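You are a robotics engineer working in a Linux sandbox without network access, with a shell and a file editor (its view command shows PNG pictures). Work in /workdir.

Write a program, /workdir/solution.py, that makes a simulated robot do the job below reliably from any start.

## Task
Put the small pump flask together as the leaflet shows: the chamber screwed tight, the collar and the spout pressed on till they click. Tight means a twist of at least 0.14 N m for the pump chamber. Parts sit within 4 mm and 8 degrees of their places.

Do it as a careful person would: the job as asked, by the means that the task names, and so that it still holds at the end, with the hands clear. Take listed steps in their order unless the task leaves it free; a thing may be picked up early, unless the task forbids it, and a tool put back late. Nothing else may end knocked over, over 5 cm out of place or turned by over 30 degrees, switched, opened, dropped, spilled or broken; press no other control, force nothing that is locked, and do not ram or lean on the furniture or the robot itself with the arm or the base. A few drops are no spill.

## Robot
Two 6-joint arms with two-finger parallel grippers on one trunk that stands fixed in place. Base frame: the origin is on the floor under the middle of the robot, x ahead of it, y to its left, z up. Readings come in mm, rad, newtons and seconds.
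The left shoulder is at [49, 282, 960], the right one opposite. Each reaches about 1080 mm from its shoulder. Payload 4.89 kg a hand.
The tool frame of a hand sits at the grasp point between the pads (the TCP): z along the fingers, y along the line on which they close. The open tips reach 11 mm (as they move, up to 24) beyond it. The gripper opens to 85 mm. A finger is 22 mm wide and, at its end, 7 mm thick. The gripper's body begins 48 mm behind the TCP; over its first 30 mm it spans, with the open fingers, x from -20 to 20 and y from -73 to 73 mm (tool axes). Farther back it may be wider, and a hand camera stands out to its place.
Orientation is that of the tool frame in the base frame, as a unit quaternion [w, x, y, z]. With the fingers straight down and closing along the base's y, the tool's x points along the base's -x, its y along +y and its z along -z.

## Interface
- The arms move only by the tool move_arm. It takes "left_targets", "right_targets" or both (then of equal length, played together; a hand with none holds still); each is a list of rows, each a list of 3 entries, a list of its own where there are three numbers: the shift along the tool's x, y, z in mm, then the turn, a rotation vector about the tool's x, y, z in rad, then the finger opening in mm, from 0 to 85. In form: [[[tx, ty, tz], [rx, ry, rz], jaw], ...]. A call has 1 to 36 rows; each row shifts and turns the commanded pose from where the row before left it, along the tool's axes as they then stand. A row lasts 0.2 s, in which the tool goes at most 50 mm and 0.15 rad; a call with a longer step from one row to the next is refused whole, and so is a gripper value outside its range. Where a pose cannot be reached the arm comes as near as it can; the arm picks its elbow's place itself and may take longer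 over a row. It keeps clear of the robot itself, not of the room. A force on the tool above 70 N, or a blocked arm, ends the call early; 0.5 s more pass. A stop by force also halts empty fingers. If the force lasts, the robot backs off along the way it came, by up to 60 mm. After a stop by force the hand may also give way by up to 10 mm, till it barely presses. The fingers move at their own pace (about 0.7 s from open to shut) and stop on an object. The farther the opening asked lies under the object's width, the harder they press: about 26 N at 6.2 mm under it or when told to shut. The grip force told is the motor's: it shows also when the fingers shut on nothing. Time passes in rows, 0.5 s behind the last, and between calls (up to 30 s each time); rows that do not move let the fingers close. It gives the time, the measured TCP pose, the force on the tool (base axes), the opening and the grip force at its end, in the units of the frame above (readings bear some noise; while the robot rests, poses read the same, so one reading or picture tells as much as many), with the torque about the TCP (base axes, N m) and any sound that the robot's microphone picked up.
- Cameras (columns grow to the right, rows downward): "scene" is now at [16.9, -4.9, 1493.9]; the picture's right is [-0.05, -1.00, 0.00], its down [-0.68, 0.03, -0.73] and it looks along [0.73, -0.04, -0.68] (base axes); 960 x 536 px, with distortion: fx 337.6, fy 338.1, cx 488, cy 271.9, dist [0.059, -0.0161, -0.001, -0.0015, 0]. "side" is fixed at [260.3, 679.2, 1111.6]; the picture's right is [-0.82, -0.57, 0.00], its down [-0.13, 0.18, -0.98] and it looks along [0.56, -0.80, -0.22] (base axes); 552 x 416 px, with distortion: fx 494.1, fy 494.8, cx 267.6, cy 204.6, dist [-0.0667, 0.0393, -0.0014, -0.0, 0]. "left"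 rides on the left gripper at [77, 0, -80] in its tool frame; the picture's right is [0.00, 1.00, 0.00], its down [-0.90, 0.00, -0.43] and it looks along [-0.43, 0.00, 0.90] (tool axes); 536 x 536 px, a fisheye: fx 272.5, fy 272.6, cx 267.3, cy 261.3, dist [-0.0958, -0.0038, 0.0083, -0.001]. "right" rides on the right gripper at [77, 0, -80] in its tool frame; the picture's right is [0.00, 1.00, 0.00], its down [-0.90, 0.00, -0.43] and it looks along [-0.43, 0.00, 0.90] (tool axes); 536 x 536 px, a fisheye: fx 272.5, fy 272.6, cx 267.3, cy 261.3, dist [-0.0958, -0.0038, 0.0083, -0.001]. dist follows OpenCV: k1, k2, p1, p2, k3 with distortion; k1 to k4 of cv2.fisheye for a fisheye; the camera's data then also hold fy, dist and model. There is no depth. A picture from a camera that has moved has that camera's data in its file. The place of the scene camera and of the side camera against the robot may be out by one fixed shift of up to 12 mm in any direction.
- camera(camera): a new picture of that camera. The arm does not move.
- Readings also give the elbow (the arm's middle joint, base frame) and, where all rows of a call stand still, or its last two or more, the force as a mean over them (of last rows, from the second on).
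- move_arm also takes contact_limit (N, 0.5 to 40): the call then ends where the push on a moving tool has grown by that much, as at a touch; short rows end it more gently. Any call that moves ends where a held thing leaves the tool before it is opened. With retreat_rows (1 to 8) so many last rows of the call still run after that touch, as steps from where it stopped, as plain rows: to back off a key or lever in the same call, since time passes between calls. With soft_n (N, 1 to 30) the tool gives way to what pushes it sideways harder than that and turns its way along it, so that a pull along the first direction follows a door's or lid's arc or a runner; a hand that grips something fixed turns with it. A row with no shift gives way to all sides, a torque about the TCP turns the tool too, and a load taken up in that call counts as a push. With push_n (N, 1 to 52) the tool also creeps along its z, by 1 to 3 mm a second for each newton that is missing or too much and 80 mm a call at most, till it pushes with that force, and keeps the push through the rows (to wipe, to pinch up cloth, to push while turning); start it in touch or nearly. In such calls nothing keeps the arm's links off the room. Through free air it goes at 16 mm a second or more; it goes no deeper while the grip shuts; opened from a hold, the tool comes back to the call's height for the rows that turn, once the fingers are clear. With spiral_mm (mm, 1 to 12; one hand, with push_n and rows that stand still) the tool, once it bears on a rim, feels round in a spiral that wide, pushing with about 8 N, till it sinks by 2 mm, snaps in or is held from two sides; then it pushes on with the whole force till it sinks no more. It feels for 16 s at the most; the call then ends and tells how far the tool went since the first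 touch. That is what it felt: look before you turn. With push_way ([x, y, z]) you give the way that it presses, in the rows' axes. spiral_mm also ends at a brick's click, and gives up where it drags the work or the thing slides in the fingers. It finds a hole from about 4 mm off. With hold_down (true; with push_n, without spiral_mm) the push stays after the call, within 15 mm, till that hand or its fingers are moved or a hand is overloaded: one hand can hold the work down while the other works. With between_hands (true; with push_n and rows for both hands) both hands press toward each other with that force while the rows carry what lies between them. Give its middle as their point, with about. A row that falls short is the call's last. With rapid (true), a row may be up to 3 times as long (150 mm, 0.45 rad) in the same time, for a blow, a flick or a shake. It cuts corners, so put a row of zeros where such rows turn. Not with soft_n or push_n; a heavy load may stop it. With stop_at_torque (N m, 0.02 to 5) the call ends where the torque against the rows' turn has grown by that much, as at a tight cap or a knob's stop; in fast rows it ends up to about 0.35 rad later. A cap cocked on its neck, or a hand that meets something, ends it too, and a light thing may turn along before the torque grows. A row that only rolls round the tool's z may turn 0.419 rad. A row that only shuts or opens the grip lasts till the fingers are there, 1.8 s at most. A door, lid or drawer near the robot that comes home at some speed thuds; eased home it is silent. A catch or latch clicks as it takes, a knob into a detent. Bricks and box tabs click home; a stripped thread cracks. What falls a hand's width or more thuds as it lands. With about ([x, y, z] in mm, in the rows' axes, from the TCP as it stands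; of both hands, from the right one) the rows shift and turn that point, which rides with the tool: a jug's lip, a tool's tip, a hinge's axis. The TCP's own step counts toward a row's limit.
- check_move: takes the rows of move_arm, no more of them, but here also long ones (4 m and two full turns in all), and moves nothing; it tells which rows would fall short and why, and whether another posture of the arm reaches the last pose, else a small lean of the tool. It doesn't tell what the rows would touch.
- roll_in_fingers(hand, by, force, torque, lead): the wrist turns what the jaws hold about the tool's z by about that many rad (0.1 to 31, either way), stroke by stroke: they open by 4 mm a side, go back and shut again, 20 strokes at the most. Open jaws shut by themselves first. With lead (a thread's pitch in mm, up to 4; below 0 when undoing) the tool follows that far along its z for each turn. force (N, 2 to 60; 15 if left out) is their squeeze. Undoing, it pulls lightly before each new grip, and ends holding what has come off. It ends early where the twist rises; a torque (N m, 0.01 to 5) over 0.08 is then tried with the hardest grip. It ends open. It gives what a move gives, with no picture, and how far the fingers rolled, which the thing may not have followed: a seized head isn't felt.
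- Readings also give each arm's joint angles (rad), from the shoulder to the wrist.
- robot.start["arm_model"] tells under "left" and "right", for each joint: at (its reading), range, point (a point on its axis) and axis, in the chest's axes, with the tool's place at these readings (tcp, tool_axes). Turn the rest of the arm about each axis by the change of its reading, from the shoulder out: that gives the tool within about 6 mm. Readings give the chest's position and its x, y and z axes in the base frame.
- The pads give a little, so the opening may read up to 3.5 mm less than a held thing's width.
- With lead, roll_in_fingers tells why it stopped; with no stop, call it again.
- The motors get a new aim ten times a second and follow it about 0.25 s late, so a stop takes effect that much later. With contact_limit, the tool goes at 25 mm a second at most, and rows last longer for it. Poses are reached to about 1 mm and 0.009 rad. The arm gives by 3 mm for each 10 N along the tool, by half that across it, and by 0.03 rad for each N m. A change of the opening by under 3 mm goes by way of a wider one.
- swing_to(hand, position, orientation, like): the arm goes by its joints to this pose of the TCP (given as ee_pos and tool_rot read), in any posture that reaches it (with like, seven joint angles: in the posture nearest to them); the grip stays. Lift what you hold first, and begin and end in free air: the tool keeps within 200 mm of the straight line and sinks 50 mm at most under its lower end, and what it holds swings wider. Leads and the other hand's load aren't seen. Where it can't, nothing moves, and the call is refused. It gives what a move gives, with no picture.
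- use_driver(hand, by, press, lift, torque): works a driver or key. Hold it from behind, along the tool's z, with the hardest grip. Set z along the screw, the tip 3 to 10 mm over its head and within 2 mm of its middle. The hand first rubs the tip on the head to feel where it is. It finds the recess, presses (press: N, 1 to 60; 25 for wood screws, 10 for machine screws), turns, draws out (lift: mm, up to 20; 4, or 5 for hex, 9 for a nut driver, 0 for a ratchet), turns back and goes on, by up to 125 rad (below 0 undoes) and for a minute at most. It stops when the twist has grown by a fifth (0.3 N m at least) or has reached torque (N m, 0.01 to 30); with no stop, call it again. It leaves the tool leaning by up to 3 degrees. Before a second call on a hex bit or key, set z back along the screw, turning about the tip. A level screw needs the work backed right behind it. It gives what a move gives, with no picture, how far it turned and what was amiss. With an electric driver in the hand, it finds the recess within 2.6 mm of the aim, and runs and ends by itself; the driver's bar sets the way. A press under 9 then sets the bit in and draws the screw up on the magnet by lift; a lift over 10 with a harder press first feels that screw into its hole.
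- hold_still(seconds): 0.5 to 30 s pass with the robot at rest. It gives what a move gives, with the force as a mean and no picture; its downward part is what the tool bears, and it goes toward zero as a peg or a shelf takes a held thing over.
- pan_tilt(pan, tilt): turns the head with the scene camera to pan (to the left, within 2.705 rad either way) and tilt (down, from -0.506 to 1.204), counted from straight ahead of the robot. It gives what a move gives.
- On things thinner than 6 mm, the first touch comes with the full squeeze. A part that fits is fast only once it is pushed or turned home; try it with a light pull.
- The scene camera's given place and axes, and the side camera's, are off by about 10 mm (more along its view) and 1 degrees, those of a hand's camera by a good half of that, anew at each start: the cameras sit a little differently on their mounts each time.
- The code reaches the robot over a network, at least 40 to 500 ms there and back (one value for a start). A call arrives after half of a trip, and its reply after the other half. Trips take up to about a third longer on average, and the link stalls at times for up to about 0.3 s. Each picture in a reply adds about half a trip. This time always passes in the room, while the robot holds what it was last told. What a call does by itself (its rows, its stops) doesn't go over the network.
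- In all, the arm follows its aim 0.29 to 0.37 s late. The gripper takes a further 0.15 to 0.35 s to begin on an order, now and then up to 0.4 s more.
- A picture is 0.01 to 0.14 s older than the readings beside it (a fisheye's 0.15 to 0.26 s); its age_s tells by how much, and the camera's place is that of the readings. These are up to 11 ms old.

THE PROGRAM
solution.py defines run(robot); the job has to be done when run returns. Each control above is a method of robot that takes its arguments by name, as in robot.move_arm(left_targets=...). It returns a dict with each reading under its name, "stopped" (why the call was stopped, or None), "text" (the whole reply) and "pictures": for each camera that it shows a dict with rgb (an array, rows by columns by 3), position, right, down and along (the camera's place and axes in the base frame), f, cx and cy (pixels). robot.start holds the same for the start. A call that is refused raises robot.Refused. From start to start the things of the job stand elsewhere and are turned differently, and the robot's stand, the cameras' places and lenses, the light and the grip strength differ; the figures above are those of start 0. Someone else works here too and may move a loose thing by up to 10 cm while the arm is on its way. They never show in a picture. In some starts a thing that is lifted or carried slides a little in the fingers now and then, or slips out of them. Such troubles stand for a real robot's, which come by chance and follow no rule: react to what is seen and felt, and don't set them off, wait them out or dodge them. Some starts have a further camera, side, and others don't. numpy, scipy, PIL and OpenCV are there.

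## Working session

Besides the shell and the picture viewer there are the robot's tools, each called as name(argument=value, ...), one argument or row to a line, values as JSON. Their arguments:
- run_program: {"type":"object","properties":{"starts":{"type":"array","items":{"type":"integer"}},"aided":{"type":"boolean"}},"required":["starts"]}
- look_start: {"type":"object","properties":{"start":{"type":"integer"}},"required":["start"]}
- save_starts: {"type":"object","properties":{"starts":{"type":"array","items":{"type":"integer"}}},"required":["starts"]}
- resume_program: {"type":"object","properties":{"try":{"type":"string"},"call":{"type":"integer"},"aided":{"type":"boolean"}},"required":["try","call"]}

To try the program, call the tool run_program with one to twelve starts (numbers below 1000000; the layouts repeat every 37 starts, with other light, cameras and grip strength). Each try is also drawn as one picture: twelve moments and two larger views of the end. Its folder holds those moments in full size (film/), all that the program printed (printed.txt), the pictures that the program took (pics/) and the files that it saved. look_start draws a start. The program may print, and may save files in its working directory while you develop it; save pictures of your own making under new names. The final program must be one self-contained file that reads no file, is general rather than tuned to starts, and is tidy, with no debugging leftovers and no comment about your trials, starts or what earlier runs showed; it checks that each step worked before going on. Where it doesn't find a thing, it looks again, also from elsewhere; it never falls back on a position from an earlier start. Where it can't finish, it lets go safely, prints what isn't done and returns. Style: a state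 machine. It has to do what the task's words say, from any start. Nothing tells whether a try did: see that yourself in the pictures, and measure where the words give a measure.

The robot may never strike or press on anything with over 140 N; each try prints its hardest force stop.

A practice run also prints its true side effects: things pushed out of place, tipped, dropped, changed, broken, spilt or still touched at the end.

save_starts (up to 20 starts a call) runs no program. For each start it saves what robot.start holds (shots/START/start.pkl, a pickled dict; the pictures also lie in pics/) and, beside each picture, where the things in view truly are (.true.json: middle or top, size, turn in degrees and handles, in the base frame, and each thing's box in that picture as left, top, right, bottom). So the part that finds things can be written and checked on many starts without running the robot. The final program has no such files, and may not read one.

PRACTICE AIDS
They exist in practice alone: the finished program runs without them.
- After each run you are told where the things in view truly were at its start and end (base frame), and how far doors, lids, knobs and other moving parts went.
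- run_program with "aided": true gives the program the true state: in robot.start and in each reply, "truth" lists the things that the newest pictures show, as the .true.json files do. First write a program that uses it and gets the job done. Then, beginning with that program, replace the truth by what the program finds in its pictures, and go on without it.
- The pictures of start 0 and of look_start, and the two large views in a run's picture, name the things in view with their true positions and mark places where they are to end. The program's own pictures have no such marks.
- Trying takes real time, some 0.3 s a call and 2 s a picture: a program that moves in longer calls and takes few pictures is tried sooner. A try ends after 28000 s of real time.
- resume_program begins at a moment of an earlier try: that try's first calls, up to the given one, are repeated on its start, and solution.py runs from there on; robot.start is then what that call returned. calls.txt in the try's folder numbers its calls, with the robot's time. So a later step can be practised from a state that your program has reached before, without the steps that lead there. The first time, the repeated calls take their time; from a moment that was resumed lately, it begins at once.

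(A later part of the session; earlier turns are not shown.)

```bash
cd /workdir; ls; wc -l src/*.py; cat src/a_head.py
```

```text
__pycache__
build.sh
dev
falls.sh
pics
res.sh
runs
shots
solution.py
src
src_v17
src_v19
start0
v
  132 src/a_head.py
  240 src/b_shapes.py
  145 src/c_see.py
  217 src/d_find.py
  206 src/e_arm.py
  436 src/f_job.py
 1376 total
"""Puts the small pump flask together, part by part, in the order of its leaflet.

The things are found by matching their outlines in the pictures of the hand cameras, which
are first calibrated on the things themselves. Lengths are in mm and angles in degrees.
"""
import math
import re
from dataclasses import dataclass, field, replace
from functools import cached_property, lru_cache

import cv2
import numpy as np
from scipy.optimize import least_squares
from scipy.spatial.transform import Rotation

UP = np.array([0.0, 0.0, 1.0])
HALO = np.array([(math.cos(angle), math.sin(angle), 0) for angle in np.radians(range(0, 360, 24))])

# The room: this job's end of the table, and the leaflet that leans back behind it.
TABLE_X, TABLE_Y, TABLE_Z = (640.0, 1010.0), (-290.0, 358.0), 740.0
LEAFLET_X, LEAFLET_Y, LEAFLET_SLOPE = 945.0, -130.0, 0.5

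# The hands. A mount is the shift and turn by which a camera sits otherwise than stated.
CAMERA_ON_TOOL = np.array([77.0, 0.0, -80.0])
CAMERA_AXES = np.array([[0.0, -0.9023, -0.4311], [1.0, 0.0, 0.0], [0.0, -0.4311, 0.9023]])
MOUNT_SPREAD = np.array([6.0, 6.0, 6.0, 0.5, 0.5, 0.5])
WIDE_OPEN = 85.0
PAD_WIDTH = 22.0
HEADROOM = 35.0

# Poses of the left hand (x, y, least z, yaw, pitch); the right hand's are their mirror images.
PARKING = (600, 330, 1060, 0, 10)
LOOKOUTS = (((740, 235, 1050, 0, 0), (810, 170, 960, 60, 5), (800, 145, 960, -20, 20), (810, 105, 960, -90, 5)),
            ((760, 60, 1020, -20, 0), (850, 230, 990, -70, 10), (730, 170, 960, 30, 0), (780, 260, 960, -40, 10)))

# The things in the order of the search, plainest first, with the least score that counts as a find.
LEAST_SCORE = {"flask": 0.2, "plunger": 0.42, "gasket": 0.36, "valve": 0.3, "bellows": 0.28, "chamber": 0.23,
               "collar": 0.25, "siphon": 0.22, "spout": 0.22, "spring": 0.18}
PLAIN_PARTS = ("plunger", "gasket", "valve", "bellows", "chamber", "collar")
HOLDER_LIFT = {"siphon": 14.0, "valve": 7.0}
WOOD_TINT = (1, 0, -1)
PEG_RADIUS = 43.5

THREAD_PITCH = 3.0
MOST_TURNING = 1500
AIMED_TWIST, LEAST_TWIST = 0.26, 0.19   # N m; tight is 0.14


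@dataclass(frozen=True)
class Part:
    """A step of the leaflet. The three last heights are those of the part's foot over the flask's."""
    name: str
    width: float    # between the fingers
    bite: float     # height of the finger tips over its foot
    entry: float    # where it begins to need its true place
    bears: float    # where the hand feels it come to bear
    seat: float     # where it sits in the end
    fastening: str = ""


PARTS = (Part("gasket", 48, 8.5, 154, 146.5, 144),
         Part("siphon", 16, 136, 42, 30, 30),
         Part("chamber", 58, 29, 162, 150.4, 143, "screw"),
         Part("valve", 14, 12, 176, 167, 167),
         Part("spring", 24, 23, 186, 166.3, 166),
         Part("bellows", 49, 28, 201, 167.5, 166),
         Part("plunger", 40, 12, 206, 202.3, 202),
         Part("collar", 58, 8, 226, 192, 192, "click"),
         Part("spout", 21, 9, 152, 140, 140, "click"))

# For shifting a part or picking it up after a fall: the point to pinch, the line between the
# fingers, and the turns from upright in which it can come to lie.
ON_SIDE, ON_HEAD = (0, 90, 0), (0, 180, 0)
HANDLING = {"gasket": ((0, 0, -4), (0, 44, 0), [ON_HEAD]),
            "siphon": ((0, 0, 145), (0, 16, 0), [(0, 82, 0)]),
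            "chamber": ((0, 0, 37), (0, 58, 0), [ON_SIDE, ON_HEAD]),
            "valve": ((0, 0, 13.5), (0, 14, 0), [ON_SIDE, ON_HEAD]),
            "spring": ((0, 0, 31), (0, 24, 0), [ON_SIDE]),
            "bellows": ((0, 0, 36), (0, 49, 0), [ON_SIDE]),
            "plunger": ((0, 0, 20), (0, 44, 0), [(0, 104, 0), ON_HEAD]),
            "collar": ((0, 0, 16), (0, 58, 0), [ON_SIDE, ON_HEAD]),
            "spout": ((20, 0, 15), (61, 0, 0), [(90, 0, 0), (-90, 0, 0), (180, 0, 0)])}


class Setback(Exception):
    """A step did not go as it should."""


class Slip(Setback):
    """The part has left the fingers."""


def spin(yaw):
    return Rotation.from_euler("z", yaw, degrees=True).as_matrix()


def heading(yaw):
    return spin(yaw)[:, 0]


def bearing(vector):
    return math.degrees(math.atan2(vector[1], vector[0]))


def wrap(angle):
    return (angle + 180.0) % 360.0 - 180.0


def turned(vector):
    """The rotation matrix of a rotation vector in degrees."""
    return cv2.Rodrigues(np.radians(np.asarray(vector, float)))[0]


def tool_axes(yaw, pitch):
    """Fingers down and tipped toward the yaw by the pitch, with the camera on the near side."""
    return spin(yaw) @ turned((0, -pitch, 0)) @ np.diag([-1.0, 1.0, -1.0])


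def tool_yaw(axes):
    return bearing(axes[:, 1]) - 90.0


def swung(place, axes, axis, angle):
    """A pose after a turn about the upright line through the axis point."""
    return axis + spin(angle) @ (place - axis), spin(angle) @ axes


def tip_reach(opening):
    """How far the finger tips stand out beyond the TCP at this opening."""
    return 11.0 + 0.93 * (math.sqrt(57.15 ** 2 - (opening / 2 - 4.9) ** 2) - 43.0)
```

```bash
cd /workdir; cat src/e_arm.py
```

```text
# --------------------------------------------------------------------------------------
# Moving

class Arm:
    """One arm with its hand and camera. Its load is the held thing, in the tool's axes."""

    def __init__(self, robot, side, sounds):
        self.robot, self.side, self.sounds = robot, side, sounds
        self.mirror = 1 if side == "left" else -1
        self.base = np.array([60.0, 420.0 * self.mirror, 0.0])
        self.mount, self.calibrated = np.zeros(6), False
        self.jaw, self.load, self.parked = WIDE_OPEN, None, False
        self.read(robot.start)

    def read(self, reply):
        w, x, y, z = reply[f"{self.side}_tool_rot"]
        self.axes = Rotation.from_quat([x, y, z, w]).as_matrix()
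        self.tcp = np.array(reply[f"{self.side}_ee_pos"], float)
        self.force = np.array(reply.get(f"{self.side}_mean force", reply[f"{self.side}_ft_force"]), float)
        self.torque = np.array(reply[f"{self.side}_torque"], float)
        self.opening = reply[f"{self.side}_gripper_width"]
        self.sounds.extend(re.findall("snap|click|pop", str(reply.get("heard"))))
        if self.load and (self.opening < 6 or "left the tool" in str(reply.get("stopped"))):
            self.load = None
            raise Slip("it slipped out of the fingers")

    @property
    def held(self):
        return self.load.carried(self.tcp, self.axes)

    def hold(self, thing):
        self.load = thing.seen_from(self.tcp, self.axes)

    def ahead(self, place):
        """The yaw in which the arm points when it reaches for a place."""
        return bearing(place - self.base)

    def pose(self, x, y, z, yaw, pitch):
        """A pose that is given for the left hand, as this hand takes it."""
        return np.array([x, y * self.mirror, z], float), tool_axes(yaw * self.mirror, pitch)

    def twist(self, axis):
        """The torque on the tool about an upright axis, in N m."""
        return self.torque[2] + np.cross((self.tcp - axis) / 1000, self.force)[2]

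    def look(self):
        picture = self.robot.camera(camera=self.side)["pictures"][self.side]
        return View(picture, self.tcp, self.opening, self.mount)

    def line(self, start, end, step, turn_step=8.0):
        """Poses on the straight way between two. The wrist never turns through the side where it has its stop."""
        middle = -25.0 * self.mirror
        yaws = np.array([middle + wrap(tool_yaw(axes) - middle) for _, axes in (start, end)])
        first, shift = spin(-yaws[0]) @ start[1], end[0] - start[0]
        tipping = Rotation.from_matrix(spin(-yaws[1]) @ end[1] @ first.T).as_rotvec(degrees=True)
        count = math.ceil(max(np.linalg.norm(shift) / step, (np.ptp(yaws) + np.linalg.norm(tipping)) / turn_step, 1))
        return [(start[0] + share * shift, spin(np.interp(share, (0, 1), yaws)) @ turned(share * tipping) @ first)
                for share in np.arange(1, count + 1) / count]

    def rows(self, poses):
        return [[((place - start) @ before).tolist(), Rotation.from_matrix(before.T @ axes).as_rotvec().tolist(),
                 float(self.jaw)] for (start, before), (place, axes) in zip([(self.tcp, self.axes), *poses], poses)]

    def follow(self, poses, **options):
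        """Goes through the poses; tells whether one of the stops asked for in the options came first."""
        self.parked = False
        rows = self.rows(poses)
        for first in range(0, len(rows), 36):
            reply = self.robot.move_arm(**{f"{self.side}_targets": rows[first:first + 36]}, **options)
            self.read(reply)
            if reply["stopped"] and not options:
                raise Setback("the arm was stopped on its way")
            if reply["stopped"]:
                return True
        return False

    def move(self, place, axes=None, step=30.0, rest=0, **options):
        poses = self.line((self.tcp, self.axes), (place, self.axes if axes is None else axes), step)
        return self.follow(poses + poses[-1:] * rest, **options)

    def creep(self, place, axes=None, step=5.0):
        """Goes to a pose near things, ready to stop at a touch."""
        if self.move(place, axes, step, rest=2, contact_limit=5):
            raise Setback("the hand met something on its way")
        if np.linalg.norm(self.tcp - place) > 8:
            raise Setback("the arm fell short")

    def stay(self, **options):
        return self.move(self.tcp, rest=2, **options)

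    def can_reach(self, poses):
        way = [pose for ends in zip([(self.tcp, self.axes), *poses], poses) for pose in self.line(*ends, 400, 60)]
        try:
            reply = self.robot.check_move(**{f"{self.side}_targets": self.rows(way)})
        except self.robot.Refused:
            return False
        return not any("fall short" in key for key in reply)

    def grip(self, width, tolerance=3):
        self.jaw = 0.0
        self.stay()
        if abs(self.opening - width) > tolerance:
            raise Setback("the fingers did not get hold of it")

    def let_go(self, opening):
        self.load, self.jaw = None, min(opening, WIDE_OPEN)
        self.stay()


# --------------------------------------------------------------------------------------
# Choosing a grasp

@dataclass
class Grasp:
    """A way to take a part. With a goal, the part is only put down there to be taken anew."""
    arm: Arm
    load: Thing
    width: float
    cost: float
    goal: Thing = None
    sequel: "Grasp" = None


class Planner:
    """Lists the ways in which one arm can take a part from among other things."""
    DETOUR = 130.0

    def __init__(self, arm, part, others, failed):
        self.arm, self.part, self.others, self.failed = arm, part, others, failed

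    def options(self, thing):
        return self.useful(thing) + ([] if thing.spins and thing.is_upright else self.shifting(thing))

    def useful(self, thing):
        return self.fitting(thing) if thing.is_upright else self.righting(thing)

    def cost(self, place, axes, width):
        points = place + hand_points(width + 14) @ axes.T
        if points[:, 2].min() < TABLE_Z + 1:
            return math.inf
        wrist = place - 250 * axes[:, 2]
        strain = abs(wrap(tool_yaw(axes) - self.arm.ahead(place))) / 10 + math.dist(wrist[:2], self.arm.base[:2]) / 20
        again = sum(100 * math.exp(-np.sum((axes - other) ** 2) / 0.3 - np.sum((place - spot) ** 2) / 900)
                    for spot, other in self.failed)
        return crowding(points, self.others) + strain + again

    def grasp(self, thing, tip, axes, width, extra):
        place = tip - tip_reach(width) * axes[:, 2]
        return Grasp(self.arm, thing.seen_from(place, axes), width, self.cost(place, axes, width) + extra)

    def fitting(self, thing):
        """Grasps of an upright part that leave room to fit it. A greater pitch reaches farther."""
        pinch, yaws = thing.place + (self.part.bite + 4) * UP, self.arm.ahead(thing.place) + np.arange(-120, 121, 15)
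        if not thing.spins:
            pinch, yaws = pinch + 4 * thing.axes[:, 0], [thing.yaw + 180]
        return [self.grasp(thing, pinch + 4 * axes[:, 2] + 0.13 * (pitch - 20) * UP, axes, self.part.width, pitch - 20)
                for pitch in (20, 30, 40) for axes in (tool_axes(yaw, pitch) for yaw in yaws)]

    def handling(self, thing, pitches):
        """Grasps that only have to hold the part, with the finger tips just clear of the table."""
        pinch, span, _ = HANDLING[self.part.name]
        across = np.cross(UP, thing.axes[:, 2]) if thing.shape.is_round else thing.axes @ span
        yaws = range(0, 360, 30) if thing.spins else bearing(across) + np.array([-90, 90])
        for axes in (tool_axes(yaw, pitch) for yaw in yaws for pitch in pitches):
            tip = thing.place + thing.axes @ pinch + 6 * axes[:, 2]
            tip[2] = max(tip[2], TABLE_Z + 2.5 + PAD_WIDTH / 2 * abs(axes[2, 0]))
            yield self.grasp(thing, tip, axes, max(span), 0), axes

    def righting(self, thing):
        """Low grasps of a fallen part, from which a quarter turn of the hand brings it more upright."""
        grasps = []
        for grasp, axes in self.handling(thing, (-55, -62)):
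            raised = thing.moved(0, -90 * axes[:, 1])
            if raised.is_upright and raised.shape.is_round:
                grasps.append(grasp)
            elif raised.axes[2, 2] > thing.axes[2, 2] + 0.5:
                grasps.append(self.with_goal(grasp, raised))
        return grasps

    def shifting(self, thing):
        """Grasps from above, to lay the part where and how it can be taken better."""
        spot = self.free_spot(thing)
        goals = [thing.moved(0, (0, 0, turn)).lying(spot) for turn in range(0, 360, 90 if thing.spins else 30)]
        sequels = [min(self.useful(goal), key=lambda grasp: grasp.cost) for goal in goals]
        return [replace(grasp, goal=goal, sequel=sequel, cost=grasp.cost + self.DETOUR + sequel.cost
                        + self.cost_at(grasp, goal) - 70)
                for grasp, _ in self.handling(thing, (0, 20)) for goal, sequel in zip(goals, sequels)]

    def with_goal(self, grasp, raised):
        """The grasp, with a free place to put the part down at which the hand points ahead."""
        spot = self.free_spot(raised)
        turn = self.arm.ahead(spot) - tool_yaw(grasp.load.tool_for(raised)[1])
        return replace(grasp, goal=raised.moved(0, (0, 0, turn)).lying(spot))

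    def cost_at(self, grasp, goal):
        place, axes = grasp.load.tool_for(goal)
        return self.cost(place + 5 * UP, axes, grasp.width) + crowding(goal.footprint[:, (0, 1, 3)], self.others)

    def free_spot(self, thing):
        """A place well inside the table, near the thing and far from the others."""
        margin = 55 + thing.shape.height / 2
        spots = grid((TABLE_X[0] + margin, 860), (TABLE_Y[0] + margin, 280), 15).reshape(-1, 3)
        room = np.min([gaps(spots, other) - other.shape.height / 4 for other in self.others], 0)
        way = np.linalg.norm((spots - thing.heart)[:, :2], axis=1) + np.linalg.norm(spots - self.arm.base, axis=1)
        return spots[np.argmax(room.clip(None, 90) - way / 12)]
```

```bash
cd /workdir; cat src/f_job.py
```

```text
# --------------------------------------------------------------------------------------
# The job

@dataclass
class Progress:
    """What has happened in the present step of the leaflet."""
    setbacks: int = 0
    fruitless_surveys: int = 0
    astray: bool = False        # the part may have fallen
    tight: bool = False
    failed: list = field(default_factory=list)   # the tool's poses in grasps that came to nothing
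    origin: Thing = None        # where the part was taken from


class Job:
    """The state machine. Each state is a method that does one step and returns the next state."""
    MOST_SETBACKS = 9

    def __init__(self, robot):
        self.robot = robot
        self.sounds = []
        self.arms = [Arm(robot, side, self.sounds) for side in ("right", "left")]
        self.to_do, self.step = list(PARTS), Progress()
        self.flask_shape = SHAPES["flask"]
        self.things, self.holders = {}, {}
        self.plan = None

    def run(self):
        state = self.survey
        while state:
            try:
                state = state()
            except (Setback, self.robot.Refused, ValueError) as trouble:
                print(f"{self.part.name}: {trouble}" if self.to_do else trouble)
                self.step.setbacks += 1
                self.step.astray |= isinstance(trouble, Slip)
                if state in (self.give_up, self.finish):
                    break
                state = self.recover if self.step.setbacks <= self.MOST_SETBACKS else self.give_up
        print("Not fitted: " + ", ".join(part.name for part in self.to_do) if self.to_do else "The flask is together.")

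    # What is known

    @property
    def part(self):
        return self.to_do[0]

    @property
    def flask(self):
        return self.things["flask"]

    @property
    def fast(self):
        """Whether the part is fastened, if it has to be: twisted tight, or clicked and not popped off since."""
        return {"": True, "screw": self.step.tight, "click": self.sounds[-1:] not in ([], ["pop"])}[self.part.fastening]

    def on_flask(self, thing):
        return np.linalg.norm(thing.place - self.destination(self.part.bears).place) < 25

    def known(self, but=""):
        return [thing for group in (self.things, self.holders) for name, thing in group.items() if name != but]

    def in_front(self, but):
        """The known things that are tall enough to hide another."""
        return [thing for thing in self.known(but) if thing.shape.height > 35]

    def note(self, name, thing):
        self.things[name] = thing
        if name in HOLDER_LIFT and thing.is_upright and not self.step.astray and thing.place[2] < TABLE_Z + 20:
            self.holders[name] = Thing(SHAPES[name + " holder"], thing.place - HOLDER_LIFT[name] * UP)

    def poses_of(self, name):
        """The ways in which a thing may be on the table. The flask may have the present part on it."""
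        if name == "flask":
            shapes = [self.flask_shape]
            if self.step.origin and SHAPES[self.part.name].is_round:
                shapes.append(self.flask_shape.topped(SHAPES[self.part.name], self.part.seat))
            return [Thing(shape, TABLE_Z * UP) for shape in shapes]
        return [standing(name)] + (fallen(name) if self.step.astray and name == self.part.name else [])

    def find(self, name, views, places):
        """Looks for a thing at these places; what was known of it is forgotten."""
        self.things.pop(name, None)
        places = clear_of(places, min(SHAPES[name].radius, 8) if self.step.astray else SHAPES[name].radius,
                          self.known(name) if name != "flask" else [])
        if len(places):
            found, score = best_of(views, self.poses_of(name), places, self.in_front(name))
            if score > LEAST_SCORE[name]:
                self.note(name, replace(found, shape=self.flask_shape) if name == "flask" else found)

    def confirm(self, name, view, keep_yaw=False, others=()):
        """Finds a thing again near where it was, and tells whether it has moved."""
        before = self.things.pop(name)
        poses = [Thing(before.shape.core, before.place, before.axes) if keep_yaw else before]
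        if name != "flask" and not self.on_flask(before):
            poses += [pose for pose in self.poses_of(name) if not np.allclose(pose.axes[2], before.axes[2], atol=0.1)]
        others = [*others, *self.in_front(name)] + ([self.arm.held] if self.arm.load else [])
        found, score = best_of([view], poses, around(before.heart, 55 if name == "spout" else 30, 1.5), others)
        if score < LEAST_SCORE[name]:
            raise Setback(f"the {name} is not where it was")
        self.note(name, replace(found, shape=before.shape))
        return found.differs(before)

    def confirm_load(self, view):
        arm = self.arm
        pinch = arm.tcp + (tip_reach(self.part.width) - 6) * arm.axes[:, 2]
        arm.hold(fit_held(view, arm.held, pinch))

    def destination(self, height):
        """The part over its place on the flask, with its foot at this height above the flask's."""
        outward = PEG_RADIUS if self.part.name == "spout" else 0.0
        return Thing(SHAPES[self.part.name], self.flask.place + self.flask.axes @ (outward, 0, height), self.flask.axes)

    # Ways through the air

    def clear_height(self):
        """The height at which the lowest point of a hand or its load passes over everything."""
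        return max(TABLE_Z + self.flask_shape.height, TABLE_Z + 160, *(thing.top for thing in self.known())) + HEADROOM

    def above(self, place, load):
        """The point at or over a place at which the TCP, with this load, passes over everything."""
        hanging = max(25, np.linalg.norm(load.place) if load else 0)
        return np.append(place[:2], max(place[2], self.clear_height() + hanging))

    def travel(self, place, axes):
        """Rises over everything, then goes to the pose, or over it if it lies lower."""
        arm = self.arm
        if self.above(arm.tcp, arm.load)[2] > arm.tcp[2] + 5:
            arm.move(self.above(arm.tcp, arm.load), step=20)
        arm.move(self.above(place, arm.load), axes, rest=2)

    def park(self):
        if not self.arm.parked:
            self.travel(*self.arm.pose(*PARKING))
            self.arm.parked = True

    def use(self, arm):
        """Gets the other arm out of this one's way."""
        for self.arm in self.arms:
            if self.arm is not arm:
                self.park()
        self.arm = arm

    def pose_over(self, height, aside=(0, 0, 0), load=None):
        """The tool's pose that holds the part upright over its place, or aside of it in the flask's axes."""
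        goal, load = self.destination(height), load or self.arm.load
        goal = goal.moved(goal.axes @ aside)
        if goal.spins:
            goal = goal.moved(0, (0, 0, self.arm.ahead(goal.place) - tool_yaw(load.tool_for(goal)[1])))
        return load.tool_for(goal)

    def choose_grasp(self):
        """The cheapest grasp of either hand for which the part and where it goes are within reach."""
        thing, others = self.things[self.part.name], self.known(self.part.name)
        options = [grasp for arm in self.arms
                   for grasp in Planner(arm, self.part, others, self.step.failed).options(thing)]
        for grasp in sorted(options, key=lambda grasp: grasp.cost - 3 * (grasp.arm is self.arm))[:80]:
            if grasp.cost == math.inf:
                break
            self.use(grasp.arm)
            place, axes = grasp.load.tool_for(thing)
            way = [(self.above(place, grasp.load), axes), (place, axes)]
            if grasp.goal:
                way += [step.load.tool_for(grasp.goal) for step in (grasp, grasp.sequel) if step]
            else:
                way.append(self.pose_over(self.clear_height() - TABLE_Z + 12, load=grasp.load))
            if self.arm.can_reach(way):
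                return grasp
        raise Setback("neither hand reaches it")

    def put_down(self, goal):
        """Lowers the held part onto the table till it bears, lets go and rises."""
        arm = self.arm
        if self.on_flask(goal):
            goal = goal.lying(Planner(arm, self.part, self.known(), []).free_spot(goal))
        place, axes = arm.load.tool_for(goal)
        self.travel(place, axes)
        if not arm.move(place + 20 * UP, axes, step=5, contact_limit=4):
            arm.move(place - 6 * UP, axes, step=1.5, contact_limit=3)
        arm.let_go(arm.opening + 12)
        self.things[self.part.name] = goal
        arm.move(arm.tcp + 50 * UP, step=8)

    # The states

    def survey(self):
        """Looks over the table from several sides and finds the flask and the parts."""
        lookouts, views = LOOKOUTS[self.step.fruitless_surveys % len(LOOKOUTS)], {}
        self.step.fruitless_surveys += 1
        for arm in [self.arm] if self.arm.load else self.arms:
            self.use(arm)
            arm.jaw, views[arm] = 0.0 if arm.load else WIDE_OPEN, []
            for lookout in lookouts:
                self.travel(*arm.pose(*lookout))
                views[arm].append(arm.look())
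        if not all(arm.calibrated for arm in views):
            self.calibrate(views)
        every_view = sum(views.values(), [])
        self.find("flask", every_view, grid(TABLE_X, TABLE_Y, 4))
        if "flask" not in self.things:
            raise Setback("the flask is nowhere to be seen")
        if not self.arm.load:
            self.find_parts(every_view)
        self.step.fruitless_surveys = 0
        return self.carry if self.arm.load else self.approach

    def calibrate(self, views):
        """Finds how the cameras sit on the hands, from the flask and the plainest parts."""
        every_view = sum(views.values(), [])
        for view in every_view:
            view.set_mount(np.zeros(6))
        tracks = track_plain_parts(every_view)
        for arm in views:
            arm.mount = rough_mount(views[arm], tracks)
        self.things.clear()
        self.find("flask", every_view, grid(TABLE_X, TABLE_Y, 4))
        for name, track in tracks.items():
            if track:
                self.find(name, every_view, around(np.median([seen.place for seen in track.values()], 0), 30, 2.5))
        for arm in views:
            arm.mount, agreement = fine_mount(views[arm], self.things, arm.mount)
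            arm.calibrated = agreement > 0.45
        if not all(arm.calibrated for arm in views):
            raise Setback("the views of a hand camera do not agree")

    def find_parts(self, views):
        """Sees which of the later parts are still where they were, and searches the table for the rest."""
        self.things.pop(self.part.name, None)
        names = [name for name in LEAST_SCORE if name in [part.name for part in self.to_do]]
        for name in names:
            if name in self.things:
                self.find(name, views, around(self.things[name].heart, 12, 2))
        for name in names:
            if name not in self.things:
                self.find(name, views, grid(TABLE_X, TABLE_Y, 2 + SHAPES[name].radius / 30))
        if self.part.name not in self.things:
            self.step.astray = True
            raise Setback("it is nowhere on the table")

    def approach(self):
        """Chooses a grasp, goes over the part, and sees that it is still there."""
        name = self.part.name
        if name not in self.things:
            return self.survey
        for _ in range(3):
            self.plan = self.choose_grasp()
            self.arm.jaw = self.plan.width + (9 if self.on_flask(self.things[name]) else 14)
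            self.travel(*self.plan.load.tool_for(self.things[name]))
            if not self.confirm(name, self.arm.look()):
                return self.descend
        raise Setback("it is never where it seemed to be")

    def descend(self):
        """Comes down to just over the part, and has a close look at it."""
        place, axes = self.plan.load.tool_for(self.things[self.part.name])
        self.step.failed.append((place, axes))
        self.arm.creep(place + 55 * UP, axes)
        if self.confirm(self.part.name, self.arm.look()):
            raise Setback("it has moved")
        return self.grasp

    def grasp(self):
        """Takes the part, sees how it sits between the fingers, and lifts it out."""
        arm, thing = self.arm, self.things[self.part.name]
        place, axes = self.plan.load.tool_for(thing)
        arm.creep(place + 30 * UP, axes)
        arm.creep(place, axes, step=3)
        arm.grip(self.plan.width, 3 if thing.is_upright else 8)
        self.step.failed.pop()
        self.step.origin = self.things.pop(self.part.name)
        view, others = arm.look(), [self.flask] if self.on_flask(thing) else []
        if thing.spins:
            thing = search([view], thing, around(thing.heart, 6, 1), others)[0]
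        arm.hold(refined([view], thing, others))
        self.plan.load = arm.load
        if self.part.fastening and self.on_flask(thing):
            return self.insert
        arm.move(arm.tcp + 15 * UP, step=3, rest=2)
        if arm.force[2] < -3:
            arm.move(place, step=2)
            arm.let_go(arm.opening + 9)
            raise Setback("something heavy comes up with it")
        arm.move(arm.tcp + 45 * UP, step=10)
        return self.carry

    def carry(self):
        """Brings the part high over the flask, and sees where the flask and the part are."""
        aside = (0, 35, 0) if self.part.name == "spout" else (0, 0, 0)
        pose = self.pose_over(self.clear_height() - TABLE_Z, aside)
        if self.plan.goal or not self.arm.can_reach([pose]):
            return self.set_down
        self.travel(*pose)
        view = self.arm.look()
        self.confirm_load(view)
        if self.confirm("flask", view):
            raise Setback("the flask has moved")
        askew = self.arm.load.differs(self.plan.load, 8) or self.on_flask(self.step.origin)
        return self.set_down if askew and self.part.name not in HOLDER_LIFT else self.aim

    def set_down(self):
        """Puts the part on the table to take it anew."""
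        self.put_down(self.plan.goal or self.step.origin)
        self.step.setbacks += 1
        return self.approach if self.step.setbacks <= self.MOST_SETBACKS else self.give_up

    def aim(self):
        """Lowers the part to just over its place, and lines it up from a close look."""
        arm, height = self.arm, self.part.entry + 6
        aside = (15, 0, 0) if self.part.name == "spout" else (0, 0, 0)
        self.travel(*self.pose_over(height, aside))
        arm.creep(*self.pose_over(height, aside))
        arm.creep(*self.pose_over(height), step=2)
        view = arm.look()
        self.confirm_load(view)
        if self.confirm("flask", view, keep_yaw=True):
            raise Setback("the flask has moved")
        arm.creep(*self.pose_over(height - 3), step=1)
        return self.insert

    def insert(self):
        """Lowers the part till it bears, and feels for the opening if that is too high or it has to click."""
        arm, part = self.arm, self.part

        def gap():
            return arm.held.place[2] - TABLE_Z - part.bears

        self.sounds.clear()
        if not arm.move(arm.tcp + self.destination(part.seat - 9).place - arm.held.place, step=1.2, contact_limit=4):
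            raise Setback("it found nothing to sit on")
        must_click = part.fastening == "click"
        for push in [{"push_n": 14, "spiral_mm": 3}] if must_click else [{"push_n": 4}, {"push_n": 6, "spiral_mm": 3}]:
            if not self.fast if must_click else gap() > 2.5:
                arm.stay(push_way=(-UP @ arm.axes).tolist(), **push)
        if gap() > 3 and not (must_click and self.fast):
            raise Setback("it did not go in")
        return self.screw if part.fastening == "screw" else self.release

    def screw(self):
        """Turns the chamber home in strokes as wide as the arm can make, till the twist rises."""
        arm, axis = self.arm, self.flask.place
        middle = swung(arm.tcp, arm.axes, axis, arm.ahead(axis) - tool_yaw(arm.axes))
        stroke = next((angle for angle in (120, 90, 60)
                       if arm.can_reach([swung(*middle, axis, end) for end in (angle / 2, 0, -angle / 2)])), 40)
        place, axes = swung(*middle, axis, stroke / 2)
        for done in range(0, MOST_TURNING, stroke):
            arm.let_go(WIDE_OPEN)
            sunk = min(THREAD_PITCH * done / 360, self.part.bears - self.part.seat)
            arm.move(place - sunk * UP, axes)
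            arm.move(place - sunk * UP, axes, rest=1)
            arm.grip(self.part.width)
            arm.move(arm.tcp - 3 * UP, step=2, rest=1)
            poses = [swung(arm.tcp - THREAD_PITCH * angle / 360 * UP, arm.axes, axis, -angle)
                     for angle in range(5, stroke + 1, 5)]
            if (arm.follow(poses, stop_at_torque=0.14) or arm.twist(axis) > LEAST_TWIST) and self.tighten(axis):
                return self.release
        raise Setback("it does not come tight")

    def tighten(self, axis):
        """Presses down so that the flask stays put and turns on in small steps; tells whether the twist came."""
        arm, twists = self.arm, [0.0, 0.0]
        for angle in (0, *[-2] * 8):
            place, axes = swung(arm.tcp, arm.axes, axis, angle)
            arm.move(place + (arm.force - 12 * UP) * (0.15, 0.15, 0.45), axes, step=3, rest=2)
            twists.append(arm.twist(axis))
            if np.mean(twists[-2:]) > AIMED_TWIST:
                break
        self.step.tight = np.mean(twists[-2:]) > LEAST_TWIST
        arm.move(arm.tcp + 0.45 * max(arm.force[2], 0) * UP, step=3)
        return self.step.tight

    def release(self):
        arm = self.arm
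        arm.let_go(arm.opening + 9)
        arm.move(arm.tcp + 50 * UP, step=8, rest=2)
        return self.check

    def inspect(self):
        """Goes to look for the part on the flask."""
        goal = self.destination(self.part.seat)
        self.arm.jaw = WIDE_OPEN
        self.travel(goal.place + (self.part.bite + 70) * UP, tool_axes(self.arm.ahead(goal.place), 25))
        return self.check

    def check(self):
        """Sees that the part has stayed in its place, and goes on to the next."""
        part, view = self.part, self.arm.look()
        self.confirm("flask", view, keep_yaw=True, others=[self.destination(part.seat)])
        seated = self.destination(part.seat)
        found, score = search([view], seated, around(seated.heart, 10, 1), [self.flask])
        askew = abs(wrap(found.yaw - seated.yaw))
        fastened = bool(part.fastening) and self.fast
        if score < LEAST_SCORE[part.name] * (0.6 if fastened else 1) or (askew > 30 and not fastened):
            print(f"{part.name}: it is not on the flask")
            self.step.astray = True
            return self.survey
        if not (fastened if part.fastening else np.linalg.norm(found.place - seated.place) < 3.2):
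            self.things[part.name] = self.destination(part.bears + 1.5)
            raise Setback("it is not home")
        if seated.shape.is_round:
            self.flask_shape = self.flask_shape.topped(seated.shape, part.seat)
            self.note("flask", replace(self.flask, shape=self.flask_shape))
        self.to_do.pop(0)
        self.sounds.clear()
        self.step = Progress()
        return self.approach if self.to_do else self.finish

    def recover(self):
        """Gets the hand out of where it is, and takes up the step again from where it can."""
        arm, name = self.arm, self.part.name
        if arm.jaw == 0 and not arm.load:
            arm.let_go(arm.opening + 9)
        if arm.move(arm.tcp + 45 * UP, step=3, contact_limit=8) and arm.load:
            return self.release
        if "flask" not in self.things:
            return self.survey
        if arm.load:
            return self.carry
        if name in self.things:
            return self.approach if self.on_flask(self.things[name]) else self.survey
        return self.inspect if self.step.origin else self.survey

    def give_up(self):
        """Puts back what the hand holds."""
        if self.arm.load:
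            self.put_down(self.step.origin)
        self.arm.let_go(self.arm.opening + 9)
        return self.finish

    def finish(self):
        self.park()


def run(robot):
    Job(robot).run()
```

```bash
cd /workdir; cat src/d_find.py; cat src/c_see.py
```

```text
def sweep(view, thing, shifts, others=(), tile=80.0):
    """How well the picture shows the thing after each of many shifts; nan where it can't tell.

    Its edges count for it, and clutter round about counts against it. The pale siphon counts
    double over its stand.
    """
    shape = thing.shape
    tops = thing.place + shape.height * thing.axes[:, 2] + shifts
    tiles = np.floor((shifts - shifts.min(0)) / tile) @ (1e4, 1e2, 1)
    seen = np.linalg.norm(tops - view.eye, axis=1) < 450
    if tiles.any():
        seen &= view.sees(tops, others)
    ring = shape.height / 2 * thing.axes[:, 2] + (shape.radius + 16) * HALO
    scores = np.full(len(shifts), np.nan)
    for number in np.unique(tiles[seen]):
        chosen = seen & (tiles == number)
        sample = thing.moved(shifts[chosen].mean(0))
        rest = np.float32(thing.place + shifts[chosen] - sample.place)[:, None]
        points, along = sample.outline(view.eye, max(2.5, shape.radius / 4))
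        free = view.sees(points, others)
        if free.sum() > 0.35 * len(free):
            points, along = points[free], along[free]
            on, off = (view.clutter[view.pixel_index(np.float32(spots) + rest)]
                       for spots in (points[::3], sample.place + ring))
            edges = view.match(np.float32(points) + rest, view.normals(points, along), shape.tint)
            scores[chosen] = edges.mean(1) + on.mean(1) / 4 - np.median(off, axis=1) / 2
    if shape is SHAPES["siphon"] and thing.is_upright and thing.place[2] < TABLE_Z + 20:
        scores[seen] *= 1 + view.wood_round(thing.place + shifts[seen])
    return scores


def consensus(scores):
    """The mean over the views that can tell, lowered where those are few."""
    scores = np.array(scores)
    return np.nansum(scores, 0) / (np.isfinite(scores).sum(0) + len(scores) / 8)


def grid(x_range, y_range, step):
    x, y = np.meshgrid(np.arange(*x_range, step), np.arange(*y_range, step), indexing="ij")
    return np.stack([x, y, np.zeros_like(x)], -1)


def around(place, reach, step):
    return grid((place[0] - reach, place[0] + reach), (place[1] - reach, place[1] + reach), step)


def standing(name):
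    """A thing as it stands on the table or in its holder, at the origin's x and y."""
    return Thing(SHAPES[name], UP * (TABLE_Z + HOLDER_LIFT.get(name, 0)))


def fallen(name):
    """A part in each of the ways in which it can lie on the table."""
    return [Thing(SHAPES[name], UP, turned(turn)).lying(UP) for turn in HANDLING[name][2]]


def refined(views, thing, others=()):
    """A thing after the small shift and turn on the level that suit its edges best."""
    def placed(numbers):
        return thing.moved((*numbers[:2], 0), (0, 0, numbers[2]), thing.heart)

    return placed(adjust(lambda numbers: [(view, placed(numbers), others) for view in views],
                         np.zeros(3), (5, 5, 1e-3 if thing.spins else 10))[0])


def best_turn(views, thing, others):
    """Turns a thing about its upright axis to where what sticks out from it shows best."""
    shape, core = thing.shape, Thing(thing.shape.core, thing.place)
    rings = ([ring for ring in rings if ring[-1] != 0] for rings in (shape.tubes, shape.rims))
    limbs = Thing(Shape(*rings, shape.boxes, shape.rods), thing.place, thing.axes)

    def score(turn):
        turned_limbs = limbs.moved(0, (0, 0, turn))
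        merits = np.concatenate([view.match(*view.edges_of(turned_limbs, [core, *others])) for view in views])
        return merits.sum() / (len(merits) + 20) + 0.06 * math.exp(-(turn / 15) ** 2)

    return thing.moved(0, (0, 0, max(range(-180, 180, 3), key=score)))


def search(views, thing, places, others=()):
    """Which of the places suits a thing best; returns it there and its score.

    Where two suit about as well, the place that it has now is preferred.
    """
    shifts = places.reshape(-1, 3) - thing.heart * (1, 1, 0)
    if not (thing.is_upright or thing.spins):
        return search_lying(views, thing, shifts, others)
    core = thing if thing.shape.is_round else Thing(thing.shape.core, thing.place)
    scores = consensus([sweep(view, core, shifts, others) for view in views])
    merits = scores * (1 + 0.3 * np.exp(-(shifts ** 2).sum(1) / 9))
    if core is thing:
        return refined(views, thing.moved(shifts[merits.argmax()]), others), scores[merits.argmax()]
    finds, least = [(thing, 0.0)], max((0.5 if thing.shape.boxes else 0.8) * merits.max(), 0.05)
    while merits.max() > least and len(finds) < 8:
        shift = shifts[merits.argmax()]
        merits[np.linalg.norm(shifts - shift, axis=1) < 10] = 0
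        found = refined(views, best_turn(views, thing.moved(shift), others), others)
        finds.append((found, score_of(views, found, others)))
    return max(finds, key=lambda find: find[1])


def search_lying(views, thing, shifts, others):
    """The best of the shifts and of all turns for a thing that lies on its side, and its score."""
    def ranked(thing, shifts, turns):
        poses = [thing.moved(0, (0, 0, turn), thing.heart) for turn in turns]
        scores = [consensus([sweep(view, pose, shifts, others) for view in views]) for pose in poses]
        order = np.argsort([-score.max() for score in scores])
        return [poses[number].moved(shifts[scores[number].argmax()]) for number in order]

    nudges = around((0, 0), 4.5, 1.5).reshape(-1, 3)
    finds = [refined(views, ranked(rough, nudges, range(-12, 13, 3))[0], others)
             for rough in ranked(thing, shifts, range(0, 360, 20))[:4]]
    return max(((found, score_of(views, found, others)) for found in finds),
               key=lambda find: find[1] * (1 if find[0].differs(thing) else 1.1))


def best_of(views, poses, places, others):
    """Searches for a thing in each of its poses; the first is preferred where two suit about as well."""
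    finds = [search(views, pose, places, others) for pose in poses]
    return max(finds, key=lambda find: find[1] * (1.1 if find is finds[0] else 1))


def score_of(views, thing, others=()):
    return consensus([sweep(view, thing, np.zeros((1, 3)), others) for view in views])[0]


def clear_of(places, radius, things):
    """Those of the places where a thing of this radius has room to stand."""
    places = places.reshape(-1, 3)
    for thing in things:
        for x, y, other_radius, _ in np.unique(thing.footprint * (1, 1, 1, 0), axis=0):
            places = places[np.hypot(places[:, 0] - x, places[:, 1] - y) > other_radius + min(radius, 20) - 6]
    return places


def fit_held(view, thing, pinch):
    """Where a held thing is now, which may have slid down or swung about the line of the pads."""
    hinge = view.tool_axes[:, 1]
    slides = np.arange(-20.0, 5.1)
    swings = np.arange(-24.0, 24.1, 2.0)
    scores = np.nan_to_num([sweep(view, thing.moved(0, swing * hinge, pinch), slides[:, None] * UP)
                            for swing in swings])
    merits = scores * (1 + 0.2 * np.exp(-(slides / 2) ** 2) + 0.4 / (1 + (swings[:, None] / 4) ** 2))
    swing, slide = np.unravel_index(merits.argmax(), merits.shape)

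    def placed(numbers):
        return thing.moved(numbers[:3] + slides[slide] * UP, (numbers[3] + swings[swing]) * hinge, pinch)

    return placed(adjust(lambda numbers: [(view, placed(numbers), ())], np.zeros(4), (0.3, 0.3, 1.5, 1.0))[0])


def track_plain_parts(views):
    """Finds the plainest parts in views whose mounts are not known yet.

    Returns, for each part, where each view on its own puts it.
    """
    places = grid(TABLE_X, TABLE_Y, 3.0)
    shifts, size = places.reshape(-1, 3), places.shape[:2]
    disc = cv2.getStructuringElement(cv2.MORPH_ELLIPSE, (11, 11))
    maps = {name: [sweep(view, standing(name), shifts).reshape(size) for view in views] for name in PLAIN_PARTS}
    totals = {name: consensus([scores * 0 + cv2.dilate(np.nan_to_num(scores), disc) for scores in maps[name]])
              for name in PLAIN_PARTS}
    tracks = {}
    while totals:
        name = max(totals, key=lambda name: totals[name].max())
        away = np.linalg.norm(places - shifts[totals.pop(name).argmax()], axis=2)
        totals = {other: total * (away > 40) for other, total in totals.items()}
        near = [np.nan_to_num(scores) * (away < 30) for scores in maps[name]]
        tracks[name] = {view: refined([view], standing(name).moved(shifts[scores.argmax()]))
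                        for view, scores in zip(views, near) if scores.max() > 0.25}
    return tracks


def rough_mount(views, tracks):
    """The mount with which one camera's views come nearest to agreeing on the tracked parts."""
    bundles = []
    for track in tracks.values():
        tops = {view: track[view].place + UP * track[view].shape.height for view in views if view in track}
        bundles.append([(view, view.axes.T @ (top - view.eye), top[2]) for view, top in tops.items()])

    def scatter(mount):
        misses = [mount / MOUNT_SPREAD]
        for view in views:
            view.set_mount(mount)
        for bundle in bundles:
            rays = [(view.eye, view.axes @ ray, height) for view, ray, height in bundle]
            spots = [(eye + ray * (height - eye[2]) / ray[2])[:2] for eye, ray, height in rays]
            misses += [one - other for i, one in enumerate(spots) for other in spots[:i]]
        return np.concatenate(misses)

    mount = least_squares(scatter, np.zeros(6), loss="soft_l1").x
    mount = least_squares(scatter, mount, loss="cauchy").x
    scatter(mount)
    return mount


def fine_mount(views, things, mount):
    """The mount with which one camera's views agree on the things' edges, and how well they do."""
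    things = {name: Thing(thing.shape.core, thing.place) for name, thing in things.items()}
    in_front = {name: [things["flask"]] if name != "flask" and "flask" in things else [] for name in things}
    sightings = [(view, name) for view in views for name, thing in things.items()
                 if np.linalg.norm(thing.place - view.eye) < 400
                 and search([view], thing, around(thing.place, 6, 2), in_front[name])[1] > LEAST_SCORE[name]]
    names = sorted({name for _, name in sightings})
    if len(sightings) < 8:
        return mount, 0.0

    def scene(numbers):
        for view in views:
            view.set_mount(numbers[:6])
        shifts = dict(zip(names, numbers[6:].reshape(-1, 2)))
        now = {name: things[name].moved((*shift, 0)) for name, shift in shifts.items()}
        return [(view, now[name], in_front[name]) for view, name in sightings]

    numbers, agreement = adjust(scene, [*mount, *[0, 0] * len(names)], [*MOUNT_SPREAD, *[5, 5] * len(names)],
                                (4.0, 3.0, 2.0, 1.5, 1.5))
    return numbers[:6], agreement
# --------------------------------------------------------------------------------------
# Seeing

class View:
    """A picture of a hand camera. The mount says how the camera truly sits on the hand."""
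    DIRECTIONS = 12

    def __init__(self, picture, tcp, opening, mount):
        self.lens = picture
        self.image = cv2.GaussianBlur(picture["rgb"].astype(np.float32), (0, 0), 0.7)
        stated = np.array([picture["right"], picture["down"], picture["along"]]).T
        self.tcp, self.tool_axes = np.array(tcp, float), Rotation.from_matrix(stated @ CAMERA_AXES.T).as_matrix()
        self.tints = {}
        self.set_mount(mount)
        self.free = self.free_pixels(opening)

    def free_pixels(self, opening):
        """The part of the fisheye's circle that the gripper does not cover."""
        height, width = self.image.shape[:2]
        free = cv2.circle(np.zeros((height, width), np.uint8), (width // 2, height // 2), width // 2 - 12, 1, -1)
        for low, high in gripper_boxes(opening):
            pixels = self.project(self.tcp + lattice(low, high, 4) @ self.tool_axes.T)
            cv2.fillConvexPoly(free, cv2.convexHull(np.rint(pixels).astype(np.int32)), 0)
        return free

    def set_mount(self, mount):
        axes = self.tool_axes @ CAMERA_AXES
        self.eye = self.tcp + self.tool_axes @ CAMERA_ON_TOOL + axes @ mount[:3]
        self.axes = axes @ turned(mount[3:])

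    def project(self, points):
        x, y, z = np.moveaxis((points - self.eye.astype(points.dtype)) @ self.axes.astype(points.dtype), -1, 0)
        radius = np.sqrt(x * x + y * y) + 1e-6
        angle = np.arctan2(radius, z)
        lens, square = self.lens, angle * angle
        k1, k2, k3, k4 = map(float, lens["dist"])
        scale = angle * (1 + square * (k1 + square * (k2 + square * (k3 + square * k4)))) / radius
        return np.stack([lens["cx"] + lens["f"] * scale * x, lens["cy"] + lens["fy"] * scale * y], -1)

    def pixel_index(self, points):
        """Where the points lie in the flattened picture."""
        height, width = self.image.shape[:2]
        pixel = (self.project(points) + 0.5).astype(np.int32)
        return pixel[..., 1].clip(0, height - 1) * width + pixel[..., 0].clip(0, width - 1)

    def sees(self, points, others=()):
        seen = self.free.ravel()[self.pixel_index(points)] > 0
        for thing in others:
            seen &= ~thing.hides(points, self.eye)
        return seen

    def normals(self, points, along):
        step = self.project(points + 0.1 * along) - self.project(points)
        return step[:, ::-1] * (1, -1) / np.linalg.norm(step, axis=1, keepdims=True)

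    def edges_of(self, thing, others=(), pixels=3.0):
        """The visible points on a thing's edges, and the edges' normals in the picture."""
        spacing = pixels * np.linalg.norm(thing.place - self.eye) / self.lens["f"]
        points, along = thing.outline(self.eye, spacing)
        seen = self.sees(points, others)
        return points[seen], self.normals(points[seen], along[seen])

    @cached_property
    def edge_maps(self):
        """For each direction of the normal, how clear an edge each pixel shows (0 to 1)."""
        tone = 100 * np.log(self.image + 25)
        across, down = (cv2.Sobel(tone, cv2.CV_32F, *order) / 8 for order in ((1, 0), (0, 1)))
        xx, xy, yy = ((a * b).sum(2).ravel() for a, b in ((across, across), (across, down), (down, down)))
        turns = [heading(180 * k / self.DIRECTIONS).tolist() for k in range(self.DIRECTIONS)]
        steep = np.sqrt([np.abs(c * c * xx + 2 * c * s * xy + s * s * yy) for c, s, _ in turns])
        return (steep - 1.5 * np.roll(steep, self.DIRECTIONS // 2, 0)).clip(0) / (steep + 4)

    @cached_property
    def clutter(self):
        return cv2.blur(self.edge_maps.max(0).reshape(self.free.shape), (7, 7)).ravel()

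    def match(self, points, normals, tint=None):
        """For each point, how clearly an edge with that normal passes through it, plus its tint."""
        index = self.pixel_index(points)
        direction = np.rint(np.arctan2(normals[:, 1], normals[:, 0]) * self.DIRECTIONS / math.pi).astype(int)
        merit = self.edge_maps[direction % self.DIRECTIONS, index]
        return merit + self.tinted(tint)[index].clip(0, 0.4) if tint else merit

    def tinted(self, tint):
        if tint not in self.tints:
            self.tints[tint] = (self.image @ np.float32(tint) / (self.image.sum(2) + 40)).ravel()
        return self.tints[tint]

    def wood_round(self, places):
        """How clearly each place lies in the middle of a wooden stand (0 to 1)."""
        inside, outside = (np.median(self.tinted(WOOD_TINT)[self.pixel_index(places[:, None] + radius * HALO)], axis=1)
                           for radius in (22, 55))
        return (10 * (inside - outside)).clip(0, 1)

    def nearest_edges(self, points, normals, reach):
        """Where each point's edge lies along its normal, in pixels, and how clear it is (0 to 1)."""
        pixels = self.project(points)
        offsets = np.arange(-reach - 1, reach + 1.01, 0.5)
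        across = (pixels[:, None] + offsets[:, None] * normals[:, None]).astype(np.float32)
        line = cv2.remap(self.image, across[..., 0], across[..., 1], cv2.INTER_CUBIC)
        steep = np.linalg.norm(line[:, 2:] - line[:, :-2], axis=2)
        before, here, after = steep[:, :-2], steep[:, 1:-1], steep[:, 2:]
        merit = here * (here >= before) * (here > after) * np.exp(-(offsets[2:-2] / reach) ** 2)
        best = np.arange(len(points)), merit.argmax(1)
        bend = np.minimum(before[best] - 2 * here[best] + after[best], -1e-6)
        offset = offsets[2:-2][best[1]] + np.clip(0.25 * (before[best] - after[best]) / bend, -0.5, 0.5)
        floor = 0.06 * (line.mean((1, 2)) + 25)
        return (pixels * normals).sum(1) + offset, (merit[best] > 0) * here[best] / (here[best] + floor)


def adjust(scene, start, spread, reaches=(3.0, 2.0, 1.5)):
    """Changes some numbers till the edges of a scene lie on those of the pictures.

    scene(numbers) gives (view, thing, things in front) for every sighting. The spread says how
    far each number may lie from zero. Returns the numbers and the share of edges that agree.
    """
    numbers, spread = np.array(start, float), np.array(spread, float)
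    agreement = 0.0
    for reach in reaches:
        targets = []
        for view, thing, others in scene(numbers):
            points, normals = view.edges_of(thing, others)
            found = view.nearest_edges(points, normals, reach) if len(points) else (np.zeros(0), np.zeros(0))
            targets.append((thing.own(points), normals, *found))
        clarity = np.concatenate([target[3] for target in targets])
        if len(clarity) < 12:
            return numbers, 0.0

        def misses(trial):
            return np.concatenate([(view.project(thing.place + points @ thing.axes.T) * normals).sum(1) - edge
                                   for (view, thing, _), (points, normals, edge, _) in zip(scene(trial), targets)])

        miss = misses(numbers)
        slope = np.array([misses(numbers + 0.01 * unit) - miss for unit in np.eye(len(numbers))]).T / 0.01
        change = np.zeros(len(numbers))
        for _ in range(6):
            weight = clarity ** 2 / (1 + ((miss + slope @ change) / (0.35 * reach)) ** 2) ** 2
            change = -np.linalg.solve(slope.T @ (weight[:, None] * slope) + np.diag(spread ** -2),
                                      slope.T @ (weight * miss) + numbers * spread ** -2)
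        numbers = numbers + change
        agreement = np.mean(clarity * np.exp(-(miss + slope @ change) ** 2))
    scene(numbers)
    return numbers, agreement
```

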